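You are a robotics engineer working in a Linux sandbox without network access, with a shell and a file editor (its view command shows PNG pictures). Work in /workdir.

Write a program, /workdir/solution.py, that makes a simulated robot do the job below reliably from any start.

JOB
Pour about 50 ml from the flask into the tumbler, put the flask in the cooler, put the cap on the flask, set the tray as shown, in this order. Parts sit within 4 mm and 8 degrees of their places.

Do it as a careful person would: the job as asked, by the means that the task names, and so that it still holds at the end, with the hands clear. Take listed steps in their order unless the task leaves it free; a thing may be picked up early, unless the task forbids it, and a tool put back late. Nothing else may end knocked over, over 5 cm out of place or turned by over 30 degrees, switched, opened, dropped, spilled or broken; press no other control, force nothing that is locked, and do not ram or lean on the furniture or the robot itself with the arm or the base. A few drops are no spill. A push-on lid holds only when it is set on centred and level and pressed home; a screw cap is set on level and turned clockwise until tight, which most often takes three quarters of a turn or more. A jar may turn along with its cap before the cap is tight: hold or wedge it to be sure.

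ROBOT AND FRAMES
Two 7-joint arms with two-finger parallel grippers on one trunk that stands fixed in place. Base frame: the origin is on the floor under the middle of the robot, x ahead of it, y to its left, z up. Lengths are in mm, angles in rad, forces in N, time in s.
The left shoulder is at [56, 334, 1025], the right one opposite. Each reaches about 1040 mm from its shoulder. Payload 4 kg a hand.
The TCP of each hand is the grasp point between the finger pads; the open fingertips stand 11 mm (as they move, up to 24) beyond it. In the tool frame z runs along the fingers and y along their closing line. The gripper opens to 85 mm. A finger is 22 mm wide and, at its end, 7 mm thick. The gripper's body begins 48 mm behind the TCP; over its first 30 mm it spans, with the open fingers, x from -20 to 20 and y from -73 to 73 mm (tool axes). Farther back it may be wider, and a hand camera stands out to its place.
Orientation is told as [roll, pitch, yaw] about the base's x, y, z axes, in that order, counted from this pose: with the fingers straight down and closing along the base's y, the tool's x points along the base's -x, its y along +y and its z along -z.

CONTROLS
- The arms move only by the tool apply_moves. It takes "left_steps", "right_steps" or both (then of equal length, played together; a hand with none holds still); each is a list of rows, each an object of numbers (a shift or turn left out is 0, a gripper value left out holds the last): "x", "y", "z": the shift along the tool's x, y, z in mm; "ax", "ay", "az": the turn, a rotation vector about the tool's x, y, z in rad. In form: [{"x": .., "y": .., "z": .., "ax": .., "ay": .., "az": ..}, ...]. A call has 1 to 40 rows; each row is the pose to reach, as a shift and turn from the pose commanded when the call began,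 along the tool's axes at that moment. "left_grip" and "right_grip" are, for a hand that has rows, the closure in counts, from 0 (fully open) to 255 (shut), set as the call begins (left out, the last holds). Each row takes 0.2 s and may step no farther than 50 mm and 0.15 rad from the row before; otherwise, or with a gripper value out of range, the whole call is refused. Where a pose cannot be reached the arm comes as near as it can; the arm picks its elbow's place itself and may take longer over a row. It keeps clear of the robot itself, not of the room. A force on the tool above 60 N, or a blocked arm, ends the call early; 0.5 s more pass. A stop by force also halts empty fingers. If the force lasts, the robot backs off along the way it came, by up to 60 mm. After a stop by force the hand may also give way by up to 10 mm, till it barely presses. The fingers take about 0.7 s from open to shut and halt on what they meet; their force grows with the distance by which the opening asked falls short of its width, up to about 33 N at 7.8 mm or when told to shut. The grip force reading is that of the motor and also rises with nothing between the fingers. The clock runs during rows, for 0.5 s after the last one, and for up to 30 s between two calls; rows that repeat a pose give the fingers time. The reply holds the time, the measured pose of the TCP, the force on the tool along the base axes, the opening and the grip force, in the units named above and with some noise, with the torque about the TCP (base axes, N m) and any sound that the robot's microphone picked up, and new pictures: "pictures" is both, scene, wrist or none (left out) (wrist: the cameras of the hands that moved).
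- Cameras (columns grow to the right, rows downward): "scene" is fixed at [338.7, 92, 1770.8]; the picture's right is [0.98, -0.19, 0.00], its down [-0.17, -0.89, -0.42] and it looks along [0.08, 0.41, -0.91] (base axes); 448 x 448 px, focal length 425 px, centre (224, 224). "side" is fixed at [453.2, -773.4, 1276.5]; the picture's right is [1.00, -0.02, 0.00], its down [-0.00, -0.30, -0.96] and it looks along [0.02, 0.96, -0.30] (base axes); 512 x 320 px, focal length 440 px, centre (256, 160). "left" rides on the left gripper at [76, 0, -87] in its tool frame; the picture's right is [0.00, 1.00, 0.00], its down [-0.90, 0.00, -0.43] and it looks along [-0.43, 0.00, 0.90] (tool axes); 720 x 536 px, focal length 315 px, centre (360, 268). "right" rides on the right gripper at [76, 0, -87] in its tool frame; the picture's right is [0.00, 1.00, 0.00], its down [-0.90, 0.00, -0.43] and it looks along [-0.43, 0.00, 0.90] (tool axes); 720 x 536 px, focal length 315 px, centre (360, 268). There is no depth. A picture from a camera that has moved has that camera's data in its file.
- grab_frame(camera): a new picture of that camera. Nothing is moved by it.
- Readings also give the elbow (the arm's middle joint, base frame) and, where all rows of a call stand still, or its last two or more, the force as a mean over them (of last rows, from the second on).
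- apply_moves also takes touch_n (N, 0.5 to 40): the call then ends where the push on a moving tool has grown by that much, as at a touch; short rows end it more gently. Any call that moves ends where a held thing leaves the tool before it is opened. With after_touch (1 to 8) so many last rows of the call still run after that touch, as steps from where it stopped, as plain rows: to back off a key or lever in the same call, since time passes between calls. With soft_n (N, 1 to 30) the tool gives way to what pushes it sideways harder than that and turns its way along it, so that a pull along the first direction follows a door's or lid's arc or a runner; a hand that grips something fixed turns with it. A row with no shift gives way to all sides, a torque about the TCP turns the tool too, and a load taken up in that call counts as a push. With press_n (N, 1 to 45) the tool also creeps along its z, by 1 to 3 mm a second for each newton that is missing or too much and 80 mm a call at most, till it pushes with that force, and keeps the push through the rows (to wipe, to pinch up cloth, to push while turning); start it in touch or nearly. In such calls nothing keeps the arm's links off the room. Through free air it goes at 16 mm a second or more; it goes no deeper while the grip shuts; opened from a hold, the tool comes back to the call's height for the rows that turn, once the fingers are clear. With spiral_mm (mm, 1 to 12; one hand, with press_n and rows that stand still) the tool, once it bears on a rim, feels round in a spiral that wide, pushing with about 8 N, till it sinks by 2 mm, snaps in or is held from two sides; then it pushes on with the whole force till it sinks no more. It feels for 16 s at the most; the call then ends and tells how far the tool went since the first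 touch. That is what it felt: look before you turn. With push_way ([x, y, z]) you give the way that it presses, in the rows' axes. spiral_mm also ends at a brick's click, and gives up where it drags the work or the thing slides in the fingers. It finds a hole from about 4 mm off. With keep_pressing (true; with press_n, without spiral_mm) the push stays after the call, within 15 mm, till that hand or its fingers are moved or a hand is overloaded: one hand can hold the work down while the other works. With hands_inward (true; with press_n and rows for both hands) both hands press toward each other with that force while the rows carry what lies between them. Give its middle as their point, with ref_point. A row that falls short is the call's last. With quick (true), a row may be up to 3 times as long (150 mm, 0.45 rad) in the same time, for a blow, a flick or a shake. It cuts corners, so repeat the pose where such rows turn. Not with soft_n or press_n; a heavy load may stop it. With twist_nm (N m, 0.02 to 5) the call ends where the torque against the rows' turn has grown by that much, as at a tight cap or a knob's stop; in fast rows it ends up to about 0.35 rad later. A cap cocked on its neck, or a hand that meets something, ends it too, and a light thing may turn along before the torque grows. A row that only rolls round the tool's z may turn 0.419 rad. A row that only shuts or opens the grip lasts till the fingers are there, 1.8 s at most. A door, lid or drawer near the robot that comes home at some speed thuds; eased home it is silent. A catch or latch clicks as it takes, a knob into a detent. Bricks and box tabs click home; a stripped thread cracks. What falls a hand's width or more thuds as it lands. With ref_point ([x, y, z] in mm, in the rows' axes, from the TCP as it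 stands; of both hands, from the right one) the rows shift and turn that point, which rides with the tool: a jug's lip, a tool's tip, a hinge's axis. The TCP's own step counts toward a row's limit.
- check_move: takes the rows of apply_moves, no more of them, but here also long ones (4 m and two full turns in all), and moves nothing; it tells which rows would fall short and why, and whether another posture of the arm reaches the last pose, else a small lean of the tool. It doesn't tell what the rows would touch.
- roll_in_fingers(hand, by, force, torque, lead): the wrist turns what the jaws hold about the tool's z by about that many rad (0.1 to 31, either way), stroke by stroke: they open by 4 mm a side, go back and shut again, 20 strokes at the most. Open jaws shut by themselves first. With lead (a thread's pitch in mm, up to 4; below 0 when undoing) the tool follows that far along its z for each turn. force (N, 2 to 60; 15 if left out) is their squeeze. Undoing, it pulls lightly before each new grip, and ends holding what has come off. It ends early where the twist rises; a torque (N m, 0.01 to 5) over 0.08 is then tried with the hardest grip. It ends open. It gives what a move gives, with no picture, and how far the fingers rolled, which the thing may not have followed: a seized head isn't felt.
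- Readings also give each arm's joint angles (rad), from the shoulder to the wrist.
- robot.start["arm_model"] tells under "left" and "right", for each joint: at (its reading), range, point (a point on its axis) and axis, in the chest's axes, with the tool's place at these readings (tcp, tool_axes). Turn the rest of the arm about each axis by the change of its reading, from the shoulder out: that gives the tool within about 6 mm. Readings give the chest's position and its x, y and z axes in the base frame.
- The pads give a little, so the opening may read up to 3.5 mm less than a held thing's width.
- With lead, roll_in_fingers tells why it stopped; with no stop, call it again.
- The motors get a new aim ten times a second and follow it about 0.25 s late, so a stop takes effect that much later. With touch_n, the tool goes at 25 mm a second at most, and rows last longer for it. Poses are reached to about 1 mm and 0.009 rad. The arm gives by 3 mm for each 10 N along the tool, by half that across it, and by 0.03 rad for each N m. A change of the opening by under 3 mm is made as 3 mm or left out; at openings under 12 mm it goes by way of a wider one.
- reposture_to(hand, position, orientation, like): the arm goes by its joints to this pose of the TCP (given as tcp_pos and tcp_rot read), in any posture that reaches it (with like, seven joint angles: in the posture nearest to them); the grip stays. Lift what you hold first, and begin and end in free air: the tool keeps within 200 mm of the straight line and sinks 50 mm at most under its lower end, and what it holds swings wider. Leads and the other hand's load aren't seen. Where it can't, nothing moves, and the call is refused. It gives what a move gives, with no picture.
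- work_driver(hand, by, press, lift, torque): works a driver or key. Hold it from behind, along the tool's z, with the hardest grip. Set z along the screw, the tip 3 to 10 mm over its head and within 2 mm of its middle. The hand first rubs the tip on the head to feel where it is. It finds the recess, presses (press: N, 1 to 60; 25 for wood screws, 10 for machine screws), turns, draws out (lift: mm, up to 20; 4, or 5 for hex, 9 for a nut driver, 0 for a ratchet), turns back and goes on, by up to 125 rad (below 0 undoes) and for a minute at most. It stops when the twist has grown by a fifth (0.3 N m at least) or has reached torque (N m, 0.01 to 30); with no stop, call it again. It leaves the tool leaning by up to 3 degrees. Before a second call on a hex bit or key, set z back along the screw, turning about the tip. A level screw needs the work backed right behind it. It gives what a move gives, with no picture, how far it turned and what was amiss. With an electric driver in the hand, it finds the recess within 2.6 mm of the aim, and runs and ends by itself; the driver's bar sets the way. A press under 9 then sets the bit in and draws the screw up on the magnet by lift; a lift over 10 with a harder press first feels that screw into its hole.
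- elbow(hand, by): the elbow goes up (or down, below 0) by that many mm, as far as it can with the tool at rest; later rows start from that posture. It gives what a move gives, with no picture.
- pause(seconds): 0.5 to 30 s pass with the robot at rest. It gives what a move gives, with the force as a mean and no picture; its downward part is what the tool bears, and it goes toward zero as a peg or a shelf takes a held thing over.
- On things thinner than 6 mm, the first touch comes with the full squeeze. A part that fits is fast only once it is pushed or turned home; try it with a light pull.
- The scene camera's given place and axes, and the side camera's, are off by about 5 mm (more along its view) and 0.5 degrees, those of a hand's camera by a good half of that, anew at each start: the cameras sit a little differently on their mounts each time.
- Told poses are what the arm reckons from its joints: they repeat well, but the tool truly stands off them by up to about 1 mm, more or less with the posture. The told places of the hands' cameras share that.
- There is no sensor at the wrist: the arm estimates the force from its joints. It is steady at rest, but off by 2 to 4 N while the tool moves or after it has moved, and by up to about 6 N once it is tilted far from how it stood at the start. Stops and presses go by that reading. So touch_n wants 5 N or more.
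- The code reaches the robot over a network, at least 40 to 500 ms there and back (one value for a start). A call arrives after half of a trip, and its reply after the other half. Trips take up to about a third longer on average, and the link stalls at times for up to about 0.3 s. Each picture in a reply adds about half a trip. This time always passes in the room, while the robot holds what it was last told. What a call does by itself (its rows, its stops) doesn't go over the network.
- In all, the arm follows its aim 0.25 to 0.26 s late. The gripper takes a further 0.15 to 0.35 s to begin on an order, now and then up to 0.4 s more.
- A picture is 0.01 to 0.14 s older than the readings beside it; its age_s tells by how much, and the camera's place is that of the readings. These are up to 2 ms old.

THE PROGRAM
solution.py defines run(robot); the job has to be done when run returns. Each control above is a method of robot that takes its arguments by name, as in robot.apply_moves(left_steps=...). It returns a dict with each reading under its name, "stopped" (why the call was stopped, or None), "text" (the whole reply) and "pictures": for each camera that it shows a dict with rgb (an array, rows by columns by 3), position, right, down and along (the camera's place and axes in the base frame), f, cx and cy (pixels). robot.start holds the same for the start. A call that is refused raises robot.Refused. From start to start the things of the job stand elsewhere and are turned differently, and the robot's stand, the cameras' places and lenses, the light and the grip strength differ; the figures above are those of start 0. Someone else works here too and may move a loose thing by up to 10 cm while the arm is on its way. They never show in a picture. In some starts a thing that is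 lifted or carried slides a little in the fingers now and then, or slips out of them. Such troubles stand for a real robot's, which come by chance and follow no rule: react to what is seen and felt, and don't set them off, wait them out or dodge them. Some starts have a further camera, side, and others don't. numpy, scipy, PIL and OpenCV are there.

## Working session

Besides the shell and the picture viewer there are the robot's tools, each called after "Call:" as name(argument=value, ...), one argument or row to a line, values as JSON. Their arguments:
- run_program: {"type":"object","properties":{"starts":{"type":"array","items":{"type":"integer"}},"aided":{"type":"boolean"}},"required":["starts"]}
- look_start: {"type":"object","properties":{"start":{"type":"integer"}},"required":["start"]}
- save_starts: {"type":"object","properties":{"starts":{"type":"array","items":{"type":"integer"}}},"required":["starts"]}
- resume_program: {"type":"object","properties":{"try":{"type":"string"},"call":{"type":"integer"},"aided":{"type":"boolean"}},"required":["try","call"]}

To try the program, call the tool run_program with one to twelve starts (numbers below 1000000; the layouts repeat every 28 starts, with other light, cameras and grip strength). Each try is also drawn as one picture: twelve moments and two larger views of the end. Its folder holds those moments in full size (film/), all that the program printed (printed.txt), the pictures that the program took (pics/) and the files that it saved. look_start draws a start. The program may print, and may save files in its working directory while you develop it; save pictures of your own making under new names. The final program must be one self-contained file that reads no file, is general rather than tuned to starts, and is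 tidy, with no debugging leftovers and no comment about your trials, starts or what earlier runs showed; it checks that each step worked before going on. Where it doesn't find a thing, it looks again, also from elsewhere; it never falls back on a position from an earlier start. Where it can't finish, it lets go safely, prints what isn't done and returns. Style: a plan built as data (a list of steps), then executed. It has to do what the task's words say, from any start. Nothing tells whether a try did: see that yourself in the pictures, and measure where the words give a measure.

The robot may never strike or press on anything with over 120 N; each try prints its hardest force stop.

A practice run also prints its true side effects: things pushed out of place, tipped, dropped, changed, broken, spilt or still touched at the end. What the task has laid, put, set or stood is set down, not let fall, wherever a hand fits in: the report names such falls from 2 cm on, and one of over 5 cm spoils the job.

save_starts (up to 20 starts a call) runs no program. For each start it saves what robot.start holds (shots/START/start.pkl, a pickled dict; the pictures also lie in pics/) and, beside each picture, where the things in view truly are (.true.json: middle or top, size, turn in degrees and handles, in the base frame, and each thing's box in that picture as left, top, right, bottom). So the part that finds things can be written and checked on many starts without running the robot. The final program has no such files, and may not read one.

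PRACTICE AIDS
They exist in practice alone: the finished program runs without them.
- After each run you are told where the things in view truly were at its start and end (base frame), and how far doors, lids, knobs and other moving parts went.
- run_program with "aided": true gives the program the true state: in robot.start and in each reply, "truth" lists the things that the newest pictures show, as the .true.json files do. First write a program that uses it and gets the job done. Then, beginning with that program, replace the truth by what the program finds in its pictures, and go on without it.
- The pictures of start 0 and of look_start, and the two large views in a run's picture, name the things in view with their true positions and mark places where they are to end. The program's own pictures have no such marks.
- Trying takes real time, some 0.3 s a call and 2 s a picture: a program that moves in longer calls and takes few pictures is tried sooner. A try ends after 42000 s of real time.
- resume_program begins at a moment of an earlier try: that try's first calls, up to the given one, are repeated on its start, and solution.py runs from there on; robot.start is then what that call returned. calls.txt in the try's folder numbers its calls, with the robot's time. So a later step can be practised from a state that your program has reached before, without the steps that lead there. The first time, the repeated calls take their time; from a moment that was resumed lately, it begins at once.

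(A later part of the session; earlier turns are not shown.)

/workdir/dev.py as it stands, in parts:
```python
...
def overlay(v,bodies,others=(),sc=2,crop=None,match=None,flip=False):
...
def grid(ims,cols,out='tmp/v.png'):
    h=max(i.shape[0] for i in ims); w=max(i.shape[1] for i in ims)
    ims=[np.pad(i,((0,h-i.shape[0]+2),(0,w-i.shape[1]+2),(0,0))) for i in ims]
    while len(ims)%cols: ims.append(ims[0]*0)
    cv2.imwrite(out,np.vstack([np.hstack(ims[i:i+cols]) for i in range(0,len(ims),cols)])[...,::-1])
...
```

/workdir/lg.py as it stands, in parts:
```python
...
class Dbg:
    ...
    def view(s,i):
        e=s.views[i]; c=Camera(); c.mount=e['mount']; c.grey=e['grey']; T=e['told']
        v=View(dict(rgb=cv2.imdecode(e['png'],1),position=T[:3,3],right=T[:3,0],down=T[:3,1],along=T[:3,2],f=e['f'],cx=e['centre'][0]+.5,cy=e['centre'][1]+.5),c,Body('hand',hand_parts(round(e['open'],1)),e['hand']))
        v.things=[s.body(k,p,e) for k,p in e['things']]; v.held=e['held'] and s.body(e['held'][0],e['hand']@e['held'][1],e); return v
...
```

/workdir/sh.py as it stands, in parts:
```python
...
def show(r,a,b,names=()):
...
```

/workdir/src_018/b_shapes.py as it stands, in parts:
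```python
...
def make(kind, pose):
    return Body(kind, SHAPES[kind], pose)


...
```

Call:
run_program(
  starts=[3,5,14,35,37,30],
  aided=true,
)

```text
start 3: the program ran to its end; ended at 1183 s after 660 calls; force stops 0; side effects: none; picture: runs/019_start3/film.png
truly, at the start (base frame, mm): flask middle [617.0, -476.0, 809.0], turned -7.0 degrees; tumbler middle [582.0, -298.0, 774.0], turned -170.0 degrees; cooler top [694.0, -131.0, 748.0], turned 99.0 degrees; bamboo drinks tray middle [647.0, -86.0, 760.0], turned -81.0 degrees; wooden saucer middle [588.0, 129.0, 748.0], turned -98.0 degrees; wooden saucer middle [674.0, 129.0, 748.0], turned 91.0 degrees; blue tea cup middle [876.0, 193.0, 774.0], turned 66.0 degrees; drink stirrer middle [642.0, 208.0, 799.0], turned -88.0 degrees; drink stirrer middle [690.0, 210.0, 799.0], turned -88.0 degrees; smoked plum pot middle [642.0, -385.0, 758.0], turned 129.0 degrees; toothpick pot middle [699.0, -286.0, 769.0], turned 66.0 degrees; wooden pot lid middle [821.0, -423.0, 755.0], turned 101.0 degrees; carrying handle middle [665.0, 249.0, 833.0], turned -88.0 degrees; drilled block middle [665.0, 231.0, 756.0], turned 2.0 degrees
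truly, at the end (base frame, mm): flask middle [691.0, -130.0, 817.0], turned 7.0 degrees; tumbler middle [592.0, 4.0, 794.0], turned -132.0 degrees; cooler top [694.0, -131.0, 748.0], turned 99.0 degrees; bamboo drinks tray middle [647.0, -86.0, 760.0], turned -81.0 degrees; wooden saucer middle [592.0, 4.0, 756.0], turned -119.0 degrees; wooden saucer middle [673.0, 17.0, 756.0], turned 24.0 degrees; blue tea cup middle [673.0, 18.0, 794.0], turned 104.0 degrees; drink stirrer middle [665.0, -45.0, 802.0], turned 173.0 degrees; drink stirrer middle [619.0, -55.0, 802.0], turned 173.0 degrees; smoked plum pot middle [622.0, -191.0, 766.0], turned -163.0 degrees; toothpick pot middle [711.0, -193.0, 777.0], turned 135.0 degrees; wooden pot lid middle [622.0, -191.0, 793.0], turned 79.0 degrees; carrying handle middle [647.0, -86.0, 836.0], turned -81.0 degrees; scrubbing brush middle [465.0, -620.0, 779.0], turned -90.0 degrees; folded blue t-shirt middle [485.0, 486.0, 770.0], turned -89.0 degrees; handle divider middle [610.0, -595.0, 809.0], turned -90.0 degrees
level 68.28107086086413 [ 0.3 -1.2 65.6] 0.5116500778431967
juice into the tumbler: the tumbler is not seen where it was; trying again
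level 62.82953488428643 [-0.8  0.3 65.4] 0.503920581166964
poured 0.0 of 135.6
poured 40.5 of 92.9
poured 55.8 of 85.6
The tumbler holds about 56 ml.
pressed True 'snap' 0.2
far saucer: the tray is not seen where it was; trying again
pressed True 'snap' -1.4
pressed True 'snap' 1.1
finding t 38 | [flask 21] | [tumbler 53] | juice int 149 | flask in  12 2.2 | [cap 71] | cap on th 45 0.0 | [saucer 77] | [tray 65] | far sauce 82 0.1 | [saucer 29] | near sauc 33 0.7 | [cup 56] | cup on th 34 0.6 | [tumbler 52] | tumbler o 38 0.6 | [pot 63] | plum pot 33 0.7 | [lid 40] | lid on th 39 0.0 | [picks 79] | toothpick 33 0.7 | [block 45] | far stirr 39 1.0 | [block 73] | near stir 36 0.4 | [block 24] | handle 44 0.0

start 5: the program ran to its end; ended at 1148 s after 634 calls; force stops 0; side effects: none; picture: runs/019_start5/film.png
truly, at the start (base frame, mm): flask middle [456.0, -455.0, 809.0], turned 178.0 degrees; tumbler middle [506.0, -358.0, 774.0], turned 174.0 degrees; cooler top [610.0, -147.0, 748.0], turned 90.0 degrees; bamboo drinks tray middle [570.0, -95.0, 760.0], turned -90.0 degrees; wooden saucer middle [415.0, 32.0, 748.0], turned -75.0 degrees; wooden saucer middle [534.0, 112.0, 748.0], turned 112.0 degrees; blue tea cup middle [623.0, 111.0, 774.0], turned 163.0 degrees; drink stirrer middle [558.0, 234.0, 799.0], turned -85.0 degrees; drink stirrer middle [606.0, 238.0, 799.0], turned -85.0 degrees; smoked plum pot middle [591.0, -366.0, 758.0], turned 175.0 degrees; toothpick pot middle [445.0, -62.0, 769.0], turned -11.0 degrees; wooden pot lid middle [595.0, -469.0, 755.0], turned 29.0 degrees; carrying handle middle [579.0, 276.0, 833.0], turned -85.0 degrees; drilled block middle [580.0, 258.0, 756.0], turned 5.0 degrees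; cap middle [432.0, -238.0, 748.0], turned 160.0 degrees
truly, at the end (base frame, mm): flask middle [611.0, -145.0, 817.0], turned -90.0 degrees; tumbler middle [530.0, 2.0, 794.0], turned -154.0 degrees; cooler top [610.0, -147.0, 748.0], turned 90.0 degrees; bamboo drinks tray middle [570.0, -95.0, 760.0], turned -90.0 degrees; wooden saucer middle [610.0, 4.0, 756.0], turned -75.0 degrees; wooden saucer middle [529.0, 3.0, 756.0], turned 113.0 degrees; blue tea cup middle [604.0, 7.0, 797.0], turned 149.0 degrees; drink stirrer middle [595.0, -58.0, 802.0], turned -30.0 degrees; drink stirrer middle [546.0, -58.0, 802.0], turned -1.0 degrees; smoked plum pot middle [530.0, -195.0, 766.0], turned -126.0 degrees; toothpick pot middle [618.0, -210.0, 777.0], turned 64.0 degrees; wooden pot lid middle [530.0, -195.0, 793.0], turned 45.0 degrees; carrying handle middle [570.0, -95.0, 836.0], turned -90.0 degrees; handle divider middle [510.0, -595.0, 809.0], turned -90.0 degrees; folded blue t-shirt middle [385.0, 486.0, 770.0], turned -89.0 degrees; scrubbing brush middle [365.0, -620.0, 779.0], turned -90.0 degrees
level 66.22263532873114 [-1.2 -1.  75.5] 0.5135200119097829
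juice into the tumbler: the tumbler is not seen where it was; trying again
level 68.12852396726703 [-0.2 -1.  71.8] 0.5478039497050293
poured 0.0 of 150.1
poured 34.0 of 106.5
poured 46.8 of 89.5
The tumbler holds about 47 ml.
pressed True 'snap' -0.2
far saucer: the tray is not seen where it was; trying again
pressed True 'snap' -1.5
pressed True 'snap' 0.2
finding t 40 | [flask 57] | [tumbler 65] | juice int 123 | flask in  12 1.1 | [cap 78] | cap on th 47 0.0 | [tray 14] | far sauce 68 0.1 | [saucer 36] | near sauc 38 0.6 | [cup 27] | cup on th 52 3.8 | [tumbler 41] | tumbler o 37 0.8 | [pot 38] | plum pot 33 0.2 | [lid 41] | lid on th 39 0.0 | toothpick 21 0.7 | [block 44] | far stirr 39 0.9 | [block 59] | near stir 36 1.1 | [block 65] | handle 44 0.0

start 14: the program ran to its end; ended at 1078 s after 650 calls; force stops 0; side effects: none; picture: runs/019_start14/film.png
truly, at the start (base frame, mm): flask middle [485.0, -458.0, 809.0], turned -57.0 degrees; tumbler middle [500.0, -348.0, 774.0], turned 91.0 degrees; cooler top [616.0, -209.0, 748.0], turned 91.0 degrees; bamboo drinks tray middle [575.0, -158.0, 760.0], turned -89.0 degrees; wooden saucer middle [473.0, 45.0, 748.0], turned -39.0 degrees; wooden saucer middle [531.0, 273.0, 748.0], turned 69.0 degrees; blue tea cup middle [567.0, 39.0, 774.0], turned 5.0 degrees; drink stirrer middle [542.0, 145.0, 799.0], turned -87.0 degrees; drink stirrer middle [590.0, 147.0, 799.0], turned -87.0 degrees; smoked plum pot middle [751.0, -538.0, 758.0], turned 22.0 degrees; toothpick pot middle [718.0, -459.0, 769.0], turned 15.0 degrees; wooden pot lid middle [691.0, -359.0, 755.0], turned 106.0 degrees; carrying handle middle [564.0, 186.0, 833.0], turned -87.0 degrees; drilled block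 middle [565.0, 168.0, 756.0], turned 3.0 degrees
truly, at the end (base frame, mm): flask middle [615.0, -209.0, 817.0], turned -88.0 degrees; tumbler middle [533.0, -60.0, 794.0], turned 122.0 degrees; cooler top [616.0, -209.0, 748.0], turned 91.0 degrees; bamboo drinks tray middle [575.0, -158.0, 760.0], turned -89.0 degrees; wooden saucer middle [615.0, -58.0, 756.0], turned -34.0 degrees; wooden saucer middle [533.0, -61.0, 756.0], turned -35.0 degrees; blue tea cup middle [614.0, -58.0, 794.0], turned 6.0 degrees; drink stirrer middle [601.0, -121.0, 802.0], turned -148.0 degrees; drink stirrer middle [551.0, -122.0, 802.0], turned -44.0 degrees; smoked plum pot middle [537.0, -258.0, 766.0], turned 102.0 degrees; toothpick pot middle [625.0, -271.0, 777.0], turned 92.0 degrees; wooden pot lid middle [537.0, -258.0, 793.0], turned 107.0 degrees; carrying handle middle [575.0, -158.0, 836.0], turned -89.0 degrees; handle divider middle [510.0, -645.0, 809.0], turned -90.0 degrees; folded blue t-shirt middle [385.0, 436.0, 770.0], turned -89.0 degrees; scrubbing brush middle [365.0, -670.0, 779.0], turned -90.0 degrees
level 73.20439231777016 [-0.1 -0.7 74.2] 0.49770833990766583
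juice into the tumbler: the tumbler is not seen where it was; trying again
level 65.74020487817154 [ 0.9 -0.7 71.1] 0.5344177151710601
poured 0.0 of 147.1
poured 44.3 of 104.8
poured 48.5 of 97.9
The tumbler holds about 48 ml.
pressed True 'snap' 0.4
far saucer: the tray is not seen where it was; trying again
pressed True 'snap' -1.1
pressed True 'snap' 0.1
finding t 39 | [flask 66] | [tumbler 83] | juice int 126 | flask in  12 1.7 | [cap 37] | cap on th 48 0.0 | [saucer 21] | [tray 14] | far sauce 81 0.8 | [saucer 20] | near sauc 37 0.5 | [cup 38] | cup on th 37 0.2 | [tumbler 67] | tumbler o 33 1.0 | [pot 59] | plum pot 33 0.1 | [lid 46] | lid on th 39 0.0 | [picks 29] | toothpick 33 0.8 | [block 67] | far stirr 43 2.6 | [block 84] | near stir 38 0.6 | [block 80] | handle 49 0.0

start 35: the program ran to its end; ended at 1142 s after 674 calls; force stops 0; side effects: none; picture: runs/019_start35/film.png
truly, at the start (base frame, mm): flask middle [723.0, -352.0, 809.0], turned 142.0 degrees; tumbler middle [602.0, -445.0, 774.0], turned -164.0 degrees; cooler top [701.0, -87.0, 748.0], turned 90.0 degrees; bamboo drinks tray middle [661.0, -35.0, 760.0], turned -90.0 degrees; wooden saucer middle [559.0, 175.0, 748.0], turned -96.0 degrees; wooden saucer middle [672.0, 179.0, 748.0], turned -95.0 degrees; blue tea cup middle [803.0, 257.0, 774.0], turned -143.0 degrees; drink stirrer middle [621.0, 299.0, 799.0], turned -95.0 degrees; drink stirrer middle [669.0, 294.0, 799.0], turned -95.0 degrees; smoked plum pot middle [721.0, -443.0, 758.0], turned -80.0 degrees; toothpick pot middle [643.0, -346.0, 769.0], turned -101.0 degrees; wooden pot lid middle [685.0, -236.0, 755.0], turned -131.0 degrees; carrying handle middle [649.0, 336.0, 833.0],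 turned -95.0 degrees; handle divider middle [610.0, -545.0, 809.0], turned -90.0 degrees; cap middle [581.0, -257.0, 748.0], turned -12.0 degrees; scrubbing brush middle [465.0, -570.0, 779.0], turned -90.0 degrees
truly, at the end (base frame, mm): flask middle [703.0, -86.0, 817.0], turned -180.0 degrees; tumbler middle [620.0, 64.0, 794.0], turned -118.0 degrees; cooler top [702.0, -87.0, 748.0], turned 90.0 degrees; bamboo drinks tray middle [661.0, -35.0, 760.0], turned -90.0 degrees; wooden saucer middle [621.0, 63.0, 756.0], turned -126.0 degrees; wooden saucer middle [703.0, 63.0, 756.0], turned -126.0 degrees; blue tea cup middle [703.0, 63.0, 794.0], turned -173.0 degrees; drink stirrer middle [637.0, 2.0, 802.0], turned 180.0 degrees; drink stirrer middle [687.0, 0.0, 802.0], turned 155.0 degrees; smoked plum pot middle [623.0, -134.0, 766.0], turned -21.0 degrees; toothpick pot middle [710.0, -149.0, 777.0], turned 34.0 degrees; wooden pot lid middle [623.0, -134.0, 793.0], turned -147.0 degrees; carrying handle middle [661.0, -35.0, 836.0], turned -90.0 degrees; scrubbing brush middle [465.0, -570.0, 779.0], turned -90.0 degrees; folded blue t-shirt middle [485.0, 536.0, 770.0], turned -89.0 degrees; handle divider middle [610.0, -545.0, 809.0], turned -90.0 degrees
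level 72.90629956929524 [-0.7  0.7 73.1] 0.5715921627781361
juice into the tumbler: the tumbler is not seen where it was; trying again
level 74.3472805171723 [ 1.2  0.8 73.5] 0.5451183001727113
poured 0.0 of 153.0
poured 42.2 of 110.5
poured 48.1 of 101.5
The tumbler holds about 48 ml.
pressed True 'snap' 0.3
far saucer: the tray is not seen where it was; trying again
pressed True 'snap' -2.0
pressed True 'snap' 0.3
finding t 35 | [flask 82] | [tumbler 35] | juice int 133 | flask in  12 2.2 | [cap 90] | cap on th 49 0.0 | [saucer 59] | [tray 49] | far sauce 86 0.7 | [saucer 52] | near sauc 33 0.5 | [cup 83] | cup on th 33 0.4 | [tumbler 24] | tumbler o 45 1.4 | [pot 81] | plum pot 45 0.5 | [lid 55] | lid on th 39 0.0 | [picks 32] | toothpick 39 0.2 | [block 36] | far stirr 40 2.5 | [block 98] | near stir 36 0.5 | [block 45] | handle 44 0.0

start 37: the program ran to its end; ended at 1190 s after 622 calls; force stops 0; side effects: none; picture: runs/019_start37/film.png
truly, at the start (base frame, mm): flask middle [360.0, -728.0, 809.0], turned 124.0 degrees; tumbler middle [290.0, -552.0, 774.0], turned -135.0 degrees; cooler top [512.0, -491.0, 748.0], turned 43.0 degrees; bamboo drinks tray middle [523.0, -427.0, 760.0], turned -137.0 degrees; wooden saucer middle [599.0, -214.0, 748.0], turned 96.0 degrees; wooden saucer middle [704.0, -318.0, 748.0], turned -110.0 degrees; blue tea cup middle [851.0, -178.0, 774.0], turned -46.0 degrees; drink stirrer middle [718.0, -219.0, 799.0], turned -137.0 degrees; drink stirrer middle [751.0, -254.0, 799.0], turned -137.0 degrees; smoked plum pot middle [375.0, -582.0, 758.0], turned 162.0 degrees; toothpick pot middle [376.0, -361.0, 769.0], turned 50.0 degrees; wooden pot lid middle [218.0, -671.0, 755.0], turned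 83.0 degrees; carrying handle middle [764.0, -209.0, 833.0], turned -137.0 degrees; cap middle [345.0, -413.0, 748.0], turned -32.0 degrees; leaflet middle [706.0, -550.0, 873.0], turned -134.0 degrees; handle divider middle [117.0, -746.0, 809.0], turned -135.0 degrees
truly, at the end (base frame, mm): flask middle [514.0, -493.0, 817.0], turned 133.0 degrees; tumbler middle [566.0, -330.0, 794.0], turned -92.0 degrees; cooler top [512.0, -491.0, 748.0], turned 43.0 degrees; bamboo drinks tray middle [523.0, -427.0, 760.0], turned -137.0 degrees; wooden saucer middle [566.0, -330.0, 756.0], turned 79.0 degrees; wooden saucer middle [622.0, -389.0, 756.0], turned -111.0 degrees; blue tea cup middle [622.0, -390.0, 794.0], turned 12.0 degrees; drink stirrer middle [564.0, -418.0, 802.0], turned -152.0 degrees; drink stirrer middle [533.0, -383.0, 802.0], turned -137.0 degrees; smoked plum pot middle [423.0, -465.0, 766.0], turned -140.0 degrees; toothpick pot middle [472.0, -541.0, 777.0], turned 168.0 degrees; wooden pot lid middle [423.0, -466.0, 794.0], turned 96.0 degrees; carrying handle middle [523.0, -427.0, 836.0], turned -137.0 degrees; cap middle [514.0, -493.0, 881.0], turned 26.0 degrees; leaflet middle [706.0, -550.0, 873.0], turned -134.0 degrees
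level 71.54098181590837 [-0.   0.9 72.8] 0.4544181696917138
juice into the tumbler: the tumbler is not seen where it was; trying again
level 73.1261095116705 [ 1.5 -1.4 70. ] 0.4517425140096608
poured 0.0 of 147.9
poured 45.9 of 105.7
poured 49.3 of 101.0
The tumbler holds about 49 ml.
pressed True 'snap' -0.3
far saucer: the tray is not seen where it was; trying again
pressed True 'snap' -0.4
pressed True 'snap' -0.1
finding t 24 | [flask 76] | [tumbler 61] | juice int 127 | flask in  12 1.6 | [cap 81] | cap on th 55 0.0 | [saucer 50] | [tray 18] | far sauce 77 0.3 | [saucer 28] | near sauc 33 0.3 | [cup 98] | cup on th 33 0.6 | [tumbler 68] | tumbler o 49 0.3 | [pot 79] | plum pot 33 0.9 | [lid 59] | lid on th 39 0.0 | toothpick 21 0.6 | [block 79] | far stirr 38 2.2 | [block 55] | near stir 37 0.5 | [block 62] | handle 42 0.0

start 30: the program ran to its end; ended at 1312 s after 626 calls; force stops 0; side effects: none; picture: runs/019_start30/film.png
truly, at the start (base frame, mm): flask middle [644.0, 246.0, 809.0], turned 130.0 degrees; tumbler middle [757.0, 267.0, 774.0], turned -36.0 degrees; cooler top [486.0, 465.0, 748.0], turned 131.0 degrees; bamboo drinks tray middle [421.0, 479.0, 760.0], turned -49.0 degrees; wooden saucer middle [209.0, 592.0, 748.0], turned 175.0 degrees; wooden saucer middle [291.0, 653.0, 748.0], turned -75.0 degrees; blue tea cup middle [359.0, 712.0, 774.0], turned -43.0 degrees; drink stirrer middle [247.0, 795.0, 799.0], turned -61.0 degrees; drink stirrer middle [289.0, 818.0, 799.0], turned -61.0 degrees; smoked plum pot middle [557.0, 329.0, 758.0], turned -55.0 degrees; toothpick pot middle [626.0, 406.0, 769.0], turned -54.0 degrees; wooden pot lid middle [726.0, 406.0, 755.0], turned 19.0 degrees; carrying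 handle middle [248.0, 841.0, 833.0], turned -61.0 degrees; cap middle [547.0, 225.0, 748.0], turned 18.0 degrees; scrubbing brush middle [661.0, -4.0, 779.0], turned -45.0 degrees
truly, at the end (base frame, mm): flask middle [487.0, 465.0, 817.0], turned 131.0 degrees; tumbler middle [327.0, 525.0, 794.0], turned -40.0 degrees; cooler top [486.0, 465.0, 748.0], turned 131.0 degrees; bamboo drinks tray middle [422.0, 479.0, 760.0], turned -49.0 degrees; wooden saucer middle [328.0, 526.0, 756.0], turned -159.0 degrees; wooden saucer middle [390.0, 580.0, 756.0], turned -139.0 degrees; blue tea cup middle [390.0, 580.0, 794.0], turned -48.0 degrees; drink stirrer middle [416.0, 522.0, 802.0], turned -94.0 degrees; drink stirrer middle [379.0, 490.0, 802.0], turned -92.0 degrees; smoked plum pot middle [457.0, 376.0, 766.0], turned -119.0 degrees; toothpick pot middle [533.0, 423.0, 777.0], turned 47.0 degrees; wooden pot lid middle [457.0, 377.0, 794.0], turned 30.0 degrees; carrying handle middle [422.0, 479.0, 836.0], turned -49.0 degrees; cap middle [487.0, 465.0, 881.0], turned 36.0 degrees; leaflet middle [601.0, 668.0, 873.0], turned -45.0 degrees
level 61.51607814598685 [-0.4 -0.1 60.6] 0.56242331707793
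juice into the tumbler: the tumbler is not seen where it was; trying again
level 60.55795571475517 [-0.5  0.2 61.1] 0.5499002017709659
poured 0.0 of 124.3
poured 44.3 of 82.0
poured 46.8 of 73.4
The tumbler holds about 47 ml.
pressed True 'snap' 0.0
far saucer: the tray is not seen where it was; trying again
pressed True 'snap' -0.1
pressed True 'snap' 0.4
finding t 25 | [tumbler 29] | [tumbler 76] | juice int 141 | flask in  12 0.3 | [cap 56] | cap on th 49 0.0 | [saucer 46] | [tray 26] | far sauce 74 0.9 | [saucer 83] | near sauc 33 0.6 | [cup 85] | cup on th 34 2.0 | [tumbler 75] | tumbler o 33 0.5 | [pot 71] | plum pot 33 0.5 | [lid 69] | lid on th 39 0.0 | [picks 100] | toothpick 33 0.1 | [block 54] | far stirr 36 1.1 | [block 65] | near stir 38 1.6 | [block 94] | handle 44 0.0
```

```bash
cd /workdir; python3 - <<'E'
from sh import *
D=Dbg('019_start5')
n=[v['n'] for v in D.views if v['held'] and v['held'][0]=='cup']
show('019_start5',n[0]-6,n[-1]+6,['blue tea cup'])
E
```

```text
346 l take/take view[89] cup 0.57 [622, 110, 740] T:blue te[623, 111, 774] t0
347 l take/move 2 [623, 110, 842] h-15 w65 F[0, 1, -1] q[0.3, 0.9, -0.2, 1.2, 0.2, 1.1, -0.2]  
348 l take/move 9 [622, 110, 808] h-15 w65 F[0, 1, 0] q[0.3, 0.9, -0.2, 1.2, 0.2, 1.0, -0.2]  
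349 l take/close_on view[90] cup 0.52 [622, 110, 740]
350 l close_on/grip 1 [622, 111, 809] h-15 w52 F[0, 0, 1] q[0.3, 0.9, -0.2, 1.2, 0.2, 1.0, -0.2]  
351 l rise/move 5 [622, 110, 827] h-15 w52 F[1, 0, -2] q[0.3, 0.9, -0.2, 1.2, 0.2, 1.1, -0.2]  
352 l close_on/watch view[91] cup 0.62 [622, 109, 758] cup 0.63 [622, 109, 758] T:blue te[623, 110, 791] t0
354 l go/travel 11 [609, 4, 854] h-30 w52 F[2, 0, -1] q[0.4, 1.0, -0.3, 1.0, 0.2, 1.2, -0.1]  
355 l seat/watch view[92] tray 0.90 [570, -95, 740] cup 0.58 [610, 3, 785] cup 0.59 [610, 3, 785] T:blue te[610, 3, 819] t0
356 l seat/move 2 [610, 3, 853] h-31 w52 F[2, 0, -1] q[0.4, 1.0, -0.2, 0.9, 0.2, 1.2, -0.1]  
357 l seat/move 8 [610, 3, 837] h-31 w52 F[1, 0, -1] q[0.4, 1.0, -0.2, 1.0, 0.2, 1.2, -0.1]  
358 l seat/watch view[93] tray 0.91 [570, -95, 740] cup 0.50 [611, 3, 768] cup 0.63 [614, 0, 770] T:blue te[611, 3, 802] t0
359 l seat/move 3 [608, 4, 837] h-30 w52 F[2, 0, -1] q[0.4, 1.0, -0.2, 0.9, 0.2, 1.3, -0.1]  
360 l seat/move 14 [609, 4, 832] h-30 w52 F[0, 0, 2] q[0.4, 1.0, -0.2, 0.9, 0.2, 1.3, -0.1] row 8 (left hand): the force on the tool changed by as much 
361 l seat/watch view[94] cup 0.57 [607, 5, 763] cup 0.62 [607, 5, 763] T:blue te[609, 5, 797] t3
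362 l rise/move 4 [608, 4, 839] h-30 w52 F[1, 0, -3] q[0.4, 1.0, -0.2, 0.9, 0.2, 1.3, -0.1]  
363 l seat/watch view[95] tray 0.91 [570, -95, 740] cup 0.52 [607, 5, 771] cup 0.58 [606, 5, 770] T:blue te[608, 5, 804] t3
364 l seat/move 3 [610, 4, 839] h-30 w52 F[1, 0, -2] q[0.4, 1.0, -0.2, 1.0, 0.2, 1.2, -0.1]  
365 l seat/move 15 [610, 4, 829] h-30 w52 F[1, 1, 0] q[0.4, 1.0, -0.2, 1.0, 0.2, 1.2, -0.1] row 12 (left hand): the force on the tool changed by as muc 
366 l seat/watch view[96] cup 0.55 [610, 3, 760] cup 0.67 [613, 1, 762] T:blue te[611, 3, 794] t1
367 l rise/move 4 [610, 4, 836] h-30 w52 F[1, 0, -1] q[0.4, 1.0, -0.2, 1.0, 0.2, 1.2, -0.1]  
368 l seat/watch view[97] tray 0.90 [569, -95, 740] cup 0.49 [610, 3, 768] cup 0.64 [615, 1, 769] T:blue te[610, 3, 801] t1
369 l seat/move 3 [610, 4, 836] h-30 w52 F[0, 0, -1] q[0.4, 1.0, -0.2, 0.9, 0.2, 1.3, -0.1]  
370 l seat/move 14 [610, 3, 832] h-30 w52 F[1, 0, 1] q[0.4, 1.0, -0.2, 0.9, 0.2, 1.3, -0.1] row 8 (left hand): the force on the tool changed by as much 
371 l seat/watch view[98] cup 0.48 [608, 4, 763] cup 0.60 [614, 1, 766] T:blue te[609, 4, 797] t4
372 l rise/move 4 [610, 4, 838] h-30 w52 F[2, 0, -2] q[0.4, 1.0, -0.2, 0.9, 0.2, 1.3, -0.1]  
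373 l seat/watch view[99] tray 0.91 [570, -95, 740] cup 0.41 [607, 5, 770] cup 0.59 [616, 1, 774] T:blue te[608, 5, 803] t4
374 l seat/move 4 [606, 7, 838] h-30 w52 F[1, 1, -2] q[0.4, 1.1, -0.2, 0.8, 0.2, 1.4, -0.1]  
375 l seat/move 17 [606, 6, 832] h-30 w52 F[1, 1, 0] q[0.4, 1.1, -0.2, 0.8, 0.2, 1.4, -0.1] row 9 (left hand): the force on the tool changed by as much 
376 l seat/watch view[100] cup 0.43 [600, 8, 764] cup 0.53 [602, 8, 764] T:blue te[602, 7, 798] t8
377 l release/grip 1 [606, 6, 832] h-30 w62 F[1, 1, 0] q[0.4, 1.1, -0.2, 0.8, 0.2, 1.4, -0.1]  
378 l release/move 4 [606, 6, 866] h-30 w62 F[1, 1, 0] q[0.4, 1.0, -0.2, 0.8, 0.2, 1.5, -0.1]  
379 l put/inspect view[101] tray 0.91 [570, -95, 740] cup 0.41 [607, 5, 760] T:blue te[604, 7, 797] t11
381 l rest/travel 7 [576, 7, 950] h-30 w62 F[2, 0, 0] q[0.5, 0.9, -0.2, 0.8, 0.2, 1.6, -0.1]  
```

```bash
cd /workdir; cat jl.py; grep -h "^poured" runs/01[3-9]_*/printed.txt | head -0; for r in runs/01[3-9]_*; do echo $(basename $r) $(grep "^poured" $r/printed.txt | awk '{print $2"/"$4}'); done
```

```text
from lg import *
import glob,dev,os,pickle
def collect():
    out=[]
    for r in sorted(glob.glob('runs/01[2-9]_*')+glob.glob('runs/0[2-9]*_*')):
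        r=r[5:]
        if not os.path.exists(f'runs/{r}/dbg.pkl'): continue
        try: D=Dbg(r)
        except Exception as e: continue
        for i,v in enumerate(D.views):
            if 'aim_flask' in v['by'] and 'watch' in v['by']:
                F=[f for f in D.fits if f['views']==[i] and f['kind']=='tumbler']
                if F: out.append((r,i,D.view(i),make('tumbler',F[-1]['after']),F[-1]['s']))
    return out
def profile(t,v,opened):
    levels=np.arange(8,56,.5); P=[]
    sm=v.smooth
    if opened: sm=cv2.morphologyEx(sm,cv2.MORPH_OPEN,np.ones((opened,opened)))
    r,g,b=np.moveaxis(2*np.log(sm+.02),-1,0); im=(r+g+b)/3-(r-g)
    for level in levels:
        edge=apply(t.pose,TUMBLER_INSIDE.ring(level)); mouth=edge+(v.eye-edge)*(RIM-level)/(v.eye[2]-edge[:,2:])
        seen=np.linalg.norm((mouth-t.pos)[:,:2],axis=1)<23
        P.append(np.median(v.sample(im,v.project(edge[seen])[None])) if seen.any() else np.nan)
    return levels,np.array(P)
if __name__=='__main__':
    import io,contextlib
    C=collect(); rows=[]
    for r,i,v,t,s in C:
        with contextlib.redirect_stdout(io.StringIO()) as f: ml=juice_in(t,v)
        L,P=profile(t,v,0); L,Q=profile(t,v,3)
        c=v.project(t.pos+UP*50).astype(int)
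        im=cv2.resize(np.pad(v.rgb,((60,60),(60,60),(0,0)))[c[1]+10:c[1]+110,c[0]+10:c[0]+110],(200,200),interpolation=cv2.INTER_CUBIC)
        g=np.full((200,200,3),255,np.uint8); ref=v.camera.grey[0]-v.camera.grey[1]
        for Y,col in((P,(0,0,255)),(Q,(255,0,0))):
            pts=np.c_[(L-8)*4,60-(np.nan_to_num(Y-ref))*50].astype(np.int32); cv2.polylines(g,[pts],False,col,1)
        lv=float(f.getvalue().split()[2]); cv2.line(g,(int((lv-8)*4),0),(int((lv-8)*4),200),(0,150,0))
        cv2.putText(g,f'{r[:3]}_{r[9:]} {ml:.0f}',(2,15),0,.5,(0,0,0),1)
        if ml>0: rows.append(np.hstack([im,g]))
    print(len(rows)); rows+=[rows[0]*0]*(-len(rows)%5)
    cv2.imwrite('tmp/v.png',np.vstack([np.hstack(rows[k:k+5]) for k in range(0,len(rows),5)])[...,::-1])
013_start30 0.0/125.0 51.0/75.1
013_start31 0.0/124.8 45.9/74.5
013_start35 0.0/151.9 60.6/101.4
013_start37 0.0/156.4 43.4/105.8 48.5/98.2
013_start52
013_start60
013_start63 0.0/115.0 48.5/64.9
013_start66 0.0/153.0 48.5/102.9
013_start69
013_start71 0.0/126.3 46.8/76.0
013_start73 0.0/152.5 46.8/102.2
013_start74 0.0/150.2 42.6/99.5 48.5/91.2
014_start52
015_start31 0.0/124.5 45.1/82.3
015_start35 0.0/153.1 51.0/101.3
015_start5 0.0/148.4 36.8/105.2 45.9/90.4
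015_start52 0.0/105.8 40.1/63.1 47.6/52.0
015_start60 0.0/130.2 39.3/87.4 51.0/77.1
015_start69 0.0/129.4 42.6/86.9 43.4/72.8 58.0/69.7
016_start100 0.0/108.8 39.3/66.0 44.7/52.4 50.6/47.5
016_start103 0.0/111.4 45.9/69.3
016_start105 0.0/106.7 40.9/64.1 47.6/53.7
016_start106 0.0/136.8 41.8/94.2 48.1/84.9
016_start107 0.0/118.8 45.5/76.6
016_start109 0.0/110.5 43.8/68.1 45.9/58.3
016_start110 0.0/112.7 43.8/70.3 50.2/64.3
016_start111 0.0/132.2 39.3/89.4 46.4/76.9
016_start92 0.0/131.9 45.9/89.8
016_start93 0.0/151.8 38.0/108.8 47.2/95.7
016_start95 0.0/113.6 48.1/71.7
016_start96 0.0/125.0 51.9/83.3
017_start0 0.0/123.2 27.9/78.8 46.4/55.9 48.1/49.9
017_start1 0.0/119.5 51.5/77.9
017_start3 0.0/133.7 45.1/91.5 47.2/83.8
017_start5 0.0/116.3 63.7/72.6
017_start6 0.0/142.9 43.4/100.4 48.1/92.5
018_start14
018_start3
018_start30 0.0/121.2 42.6/78.7 48.9/70.6
018_start35 0.0/152.3 46.8/106.9
018_start37 0.0/156.7 41.3/114.1 45.9/102.9 49.3/98.3
018_start5 0.0/151.9
019_start14 0.0/147.1 44.3/104.8 48.5/97.9
019_start3 0.0/135.6 40.5/92.9 55.8/85.6
019_start30 0.0/124.3 44.3/82.0 46.8/73.4
019_start35 0.0/153.0 42.2/110.5 48.1/101.5
019_start37 0.0/147.9 45.9/105.7 49.3/101.0
019_start5 0.0/150.1 34.0/106.5 46.8/89.5grep: runs/014_start52/printed.txt: No such file or directory
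```

```bash
cd /workdir; python3 - <<'E'
from lg import *
D=Dbg('019_start5')
ims=[]
for i in (93,97,100,101):
    v=D.view(i); F=[f for f in D.fits if f['views']==[i] and f['kind']=='cup']
    for f in (F[0],F[-1]) if i<100 else F[-1:]:
        ims.append(overlay(v,[make('cup',f['after'])],[t for t in v.things if t.kind!='cup'],sc=2,crop=480,flip=True))
grid(ims,3)
E
```

```text
(no output)
```

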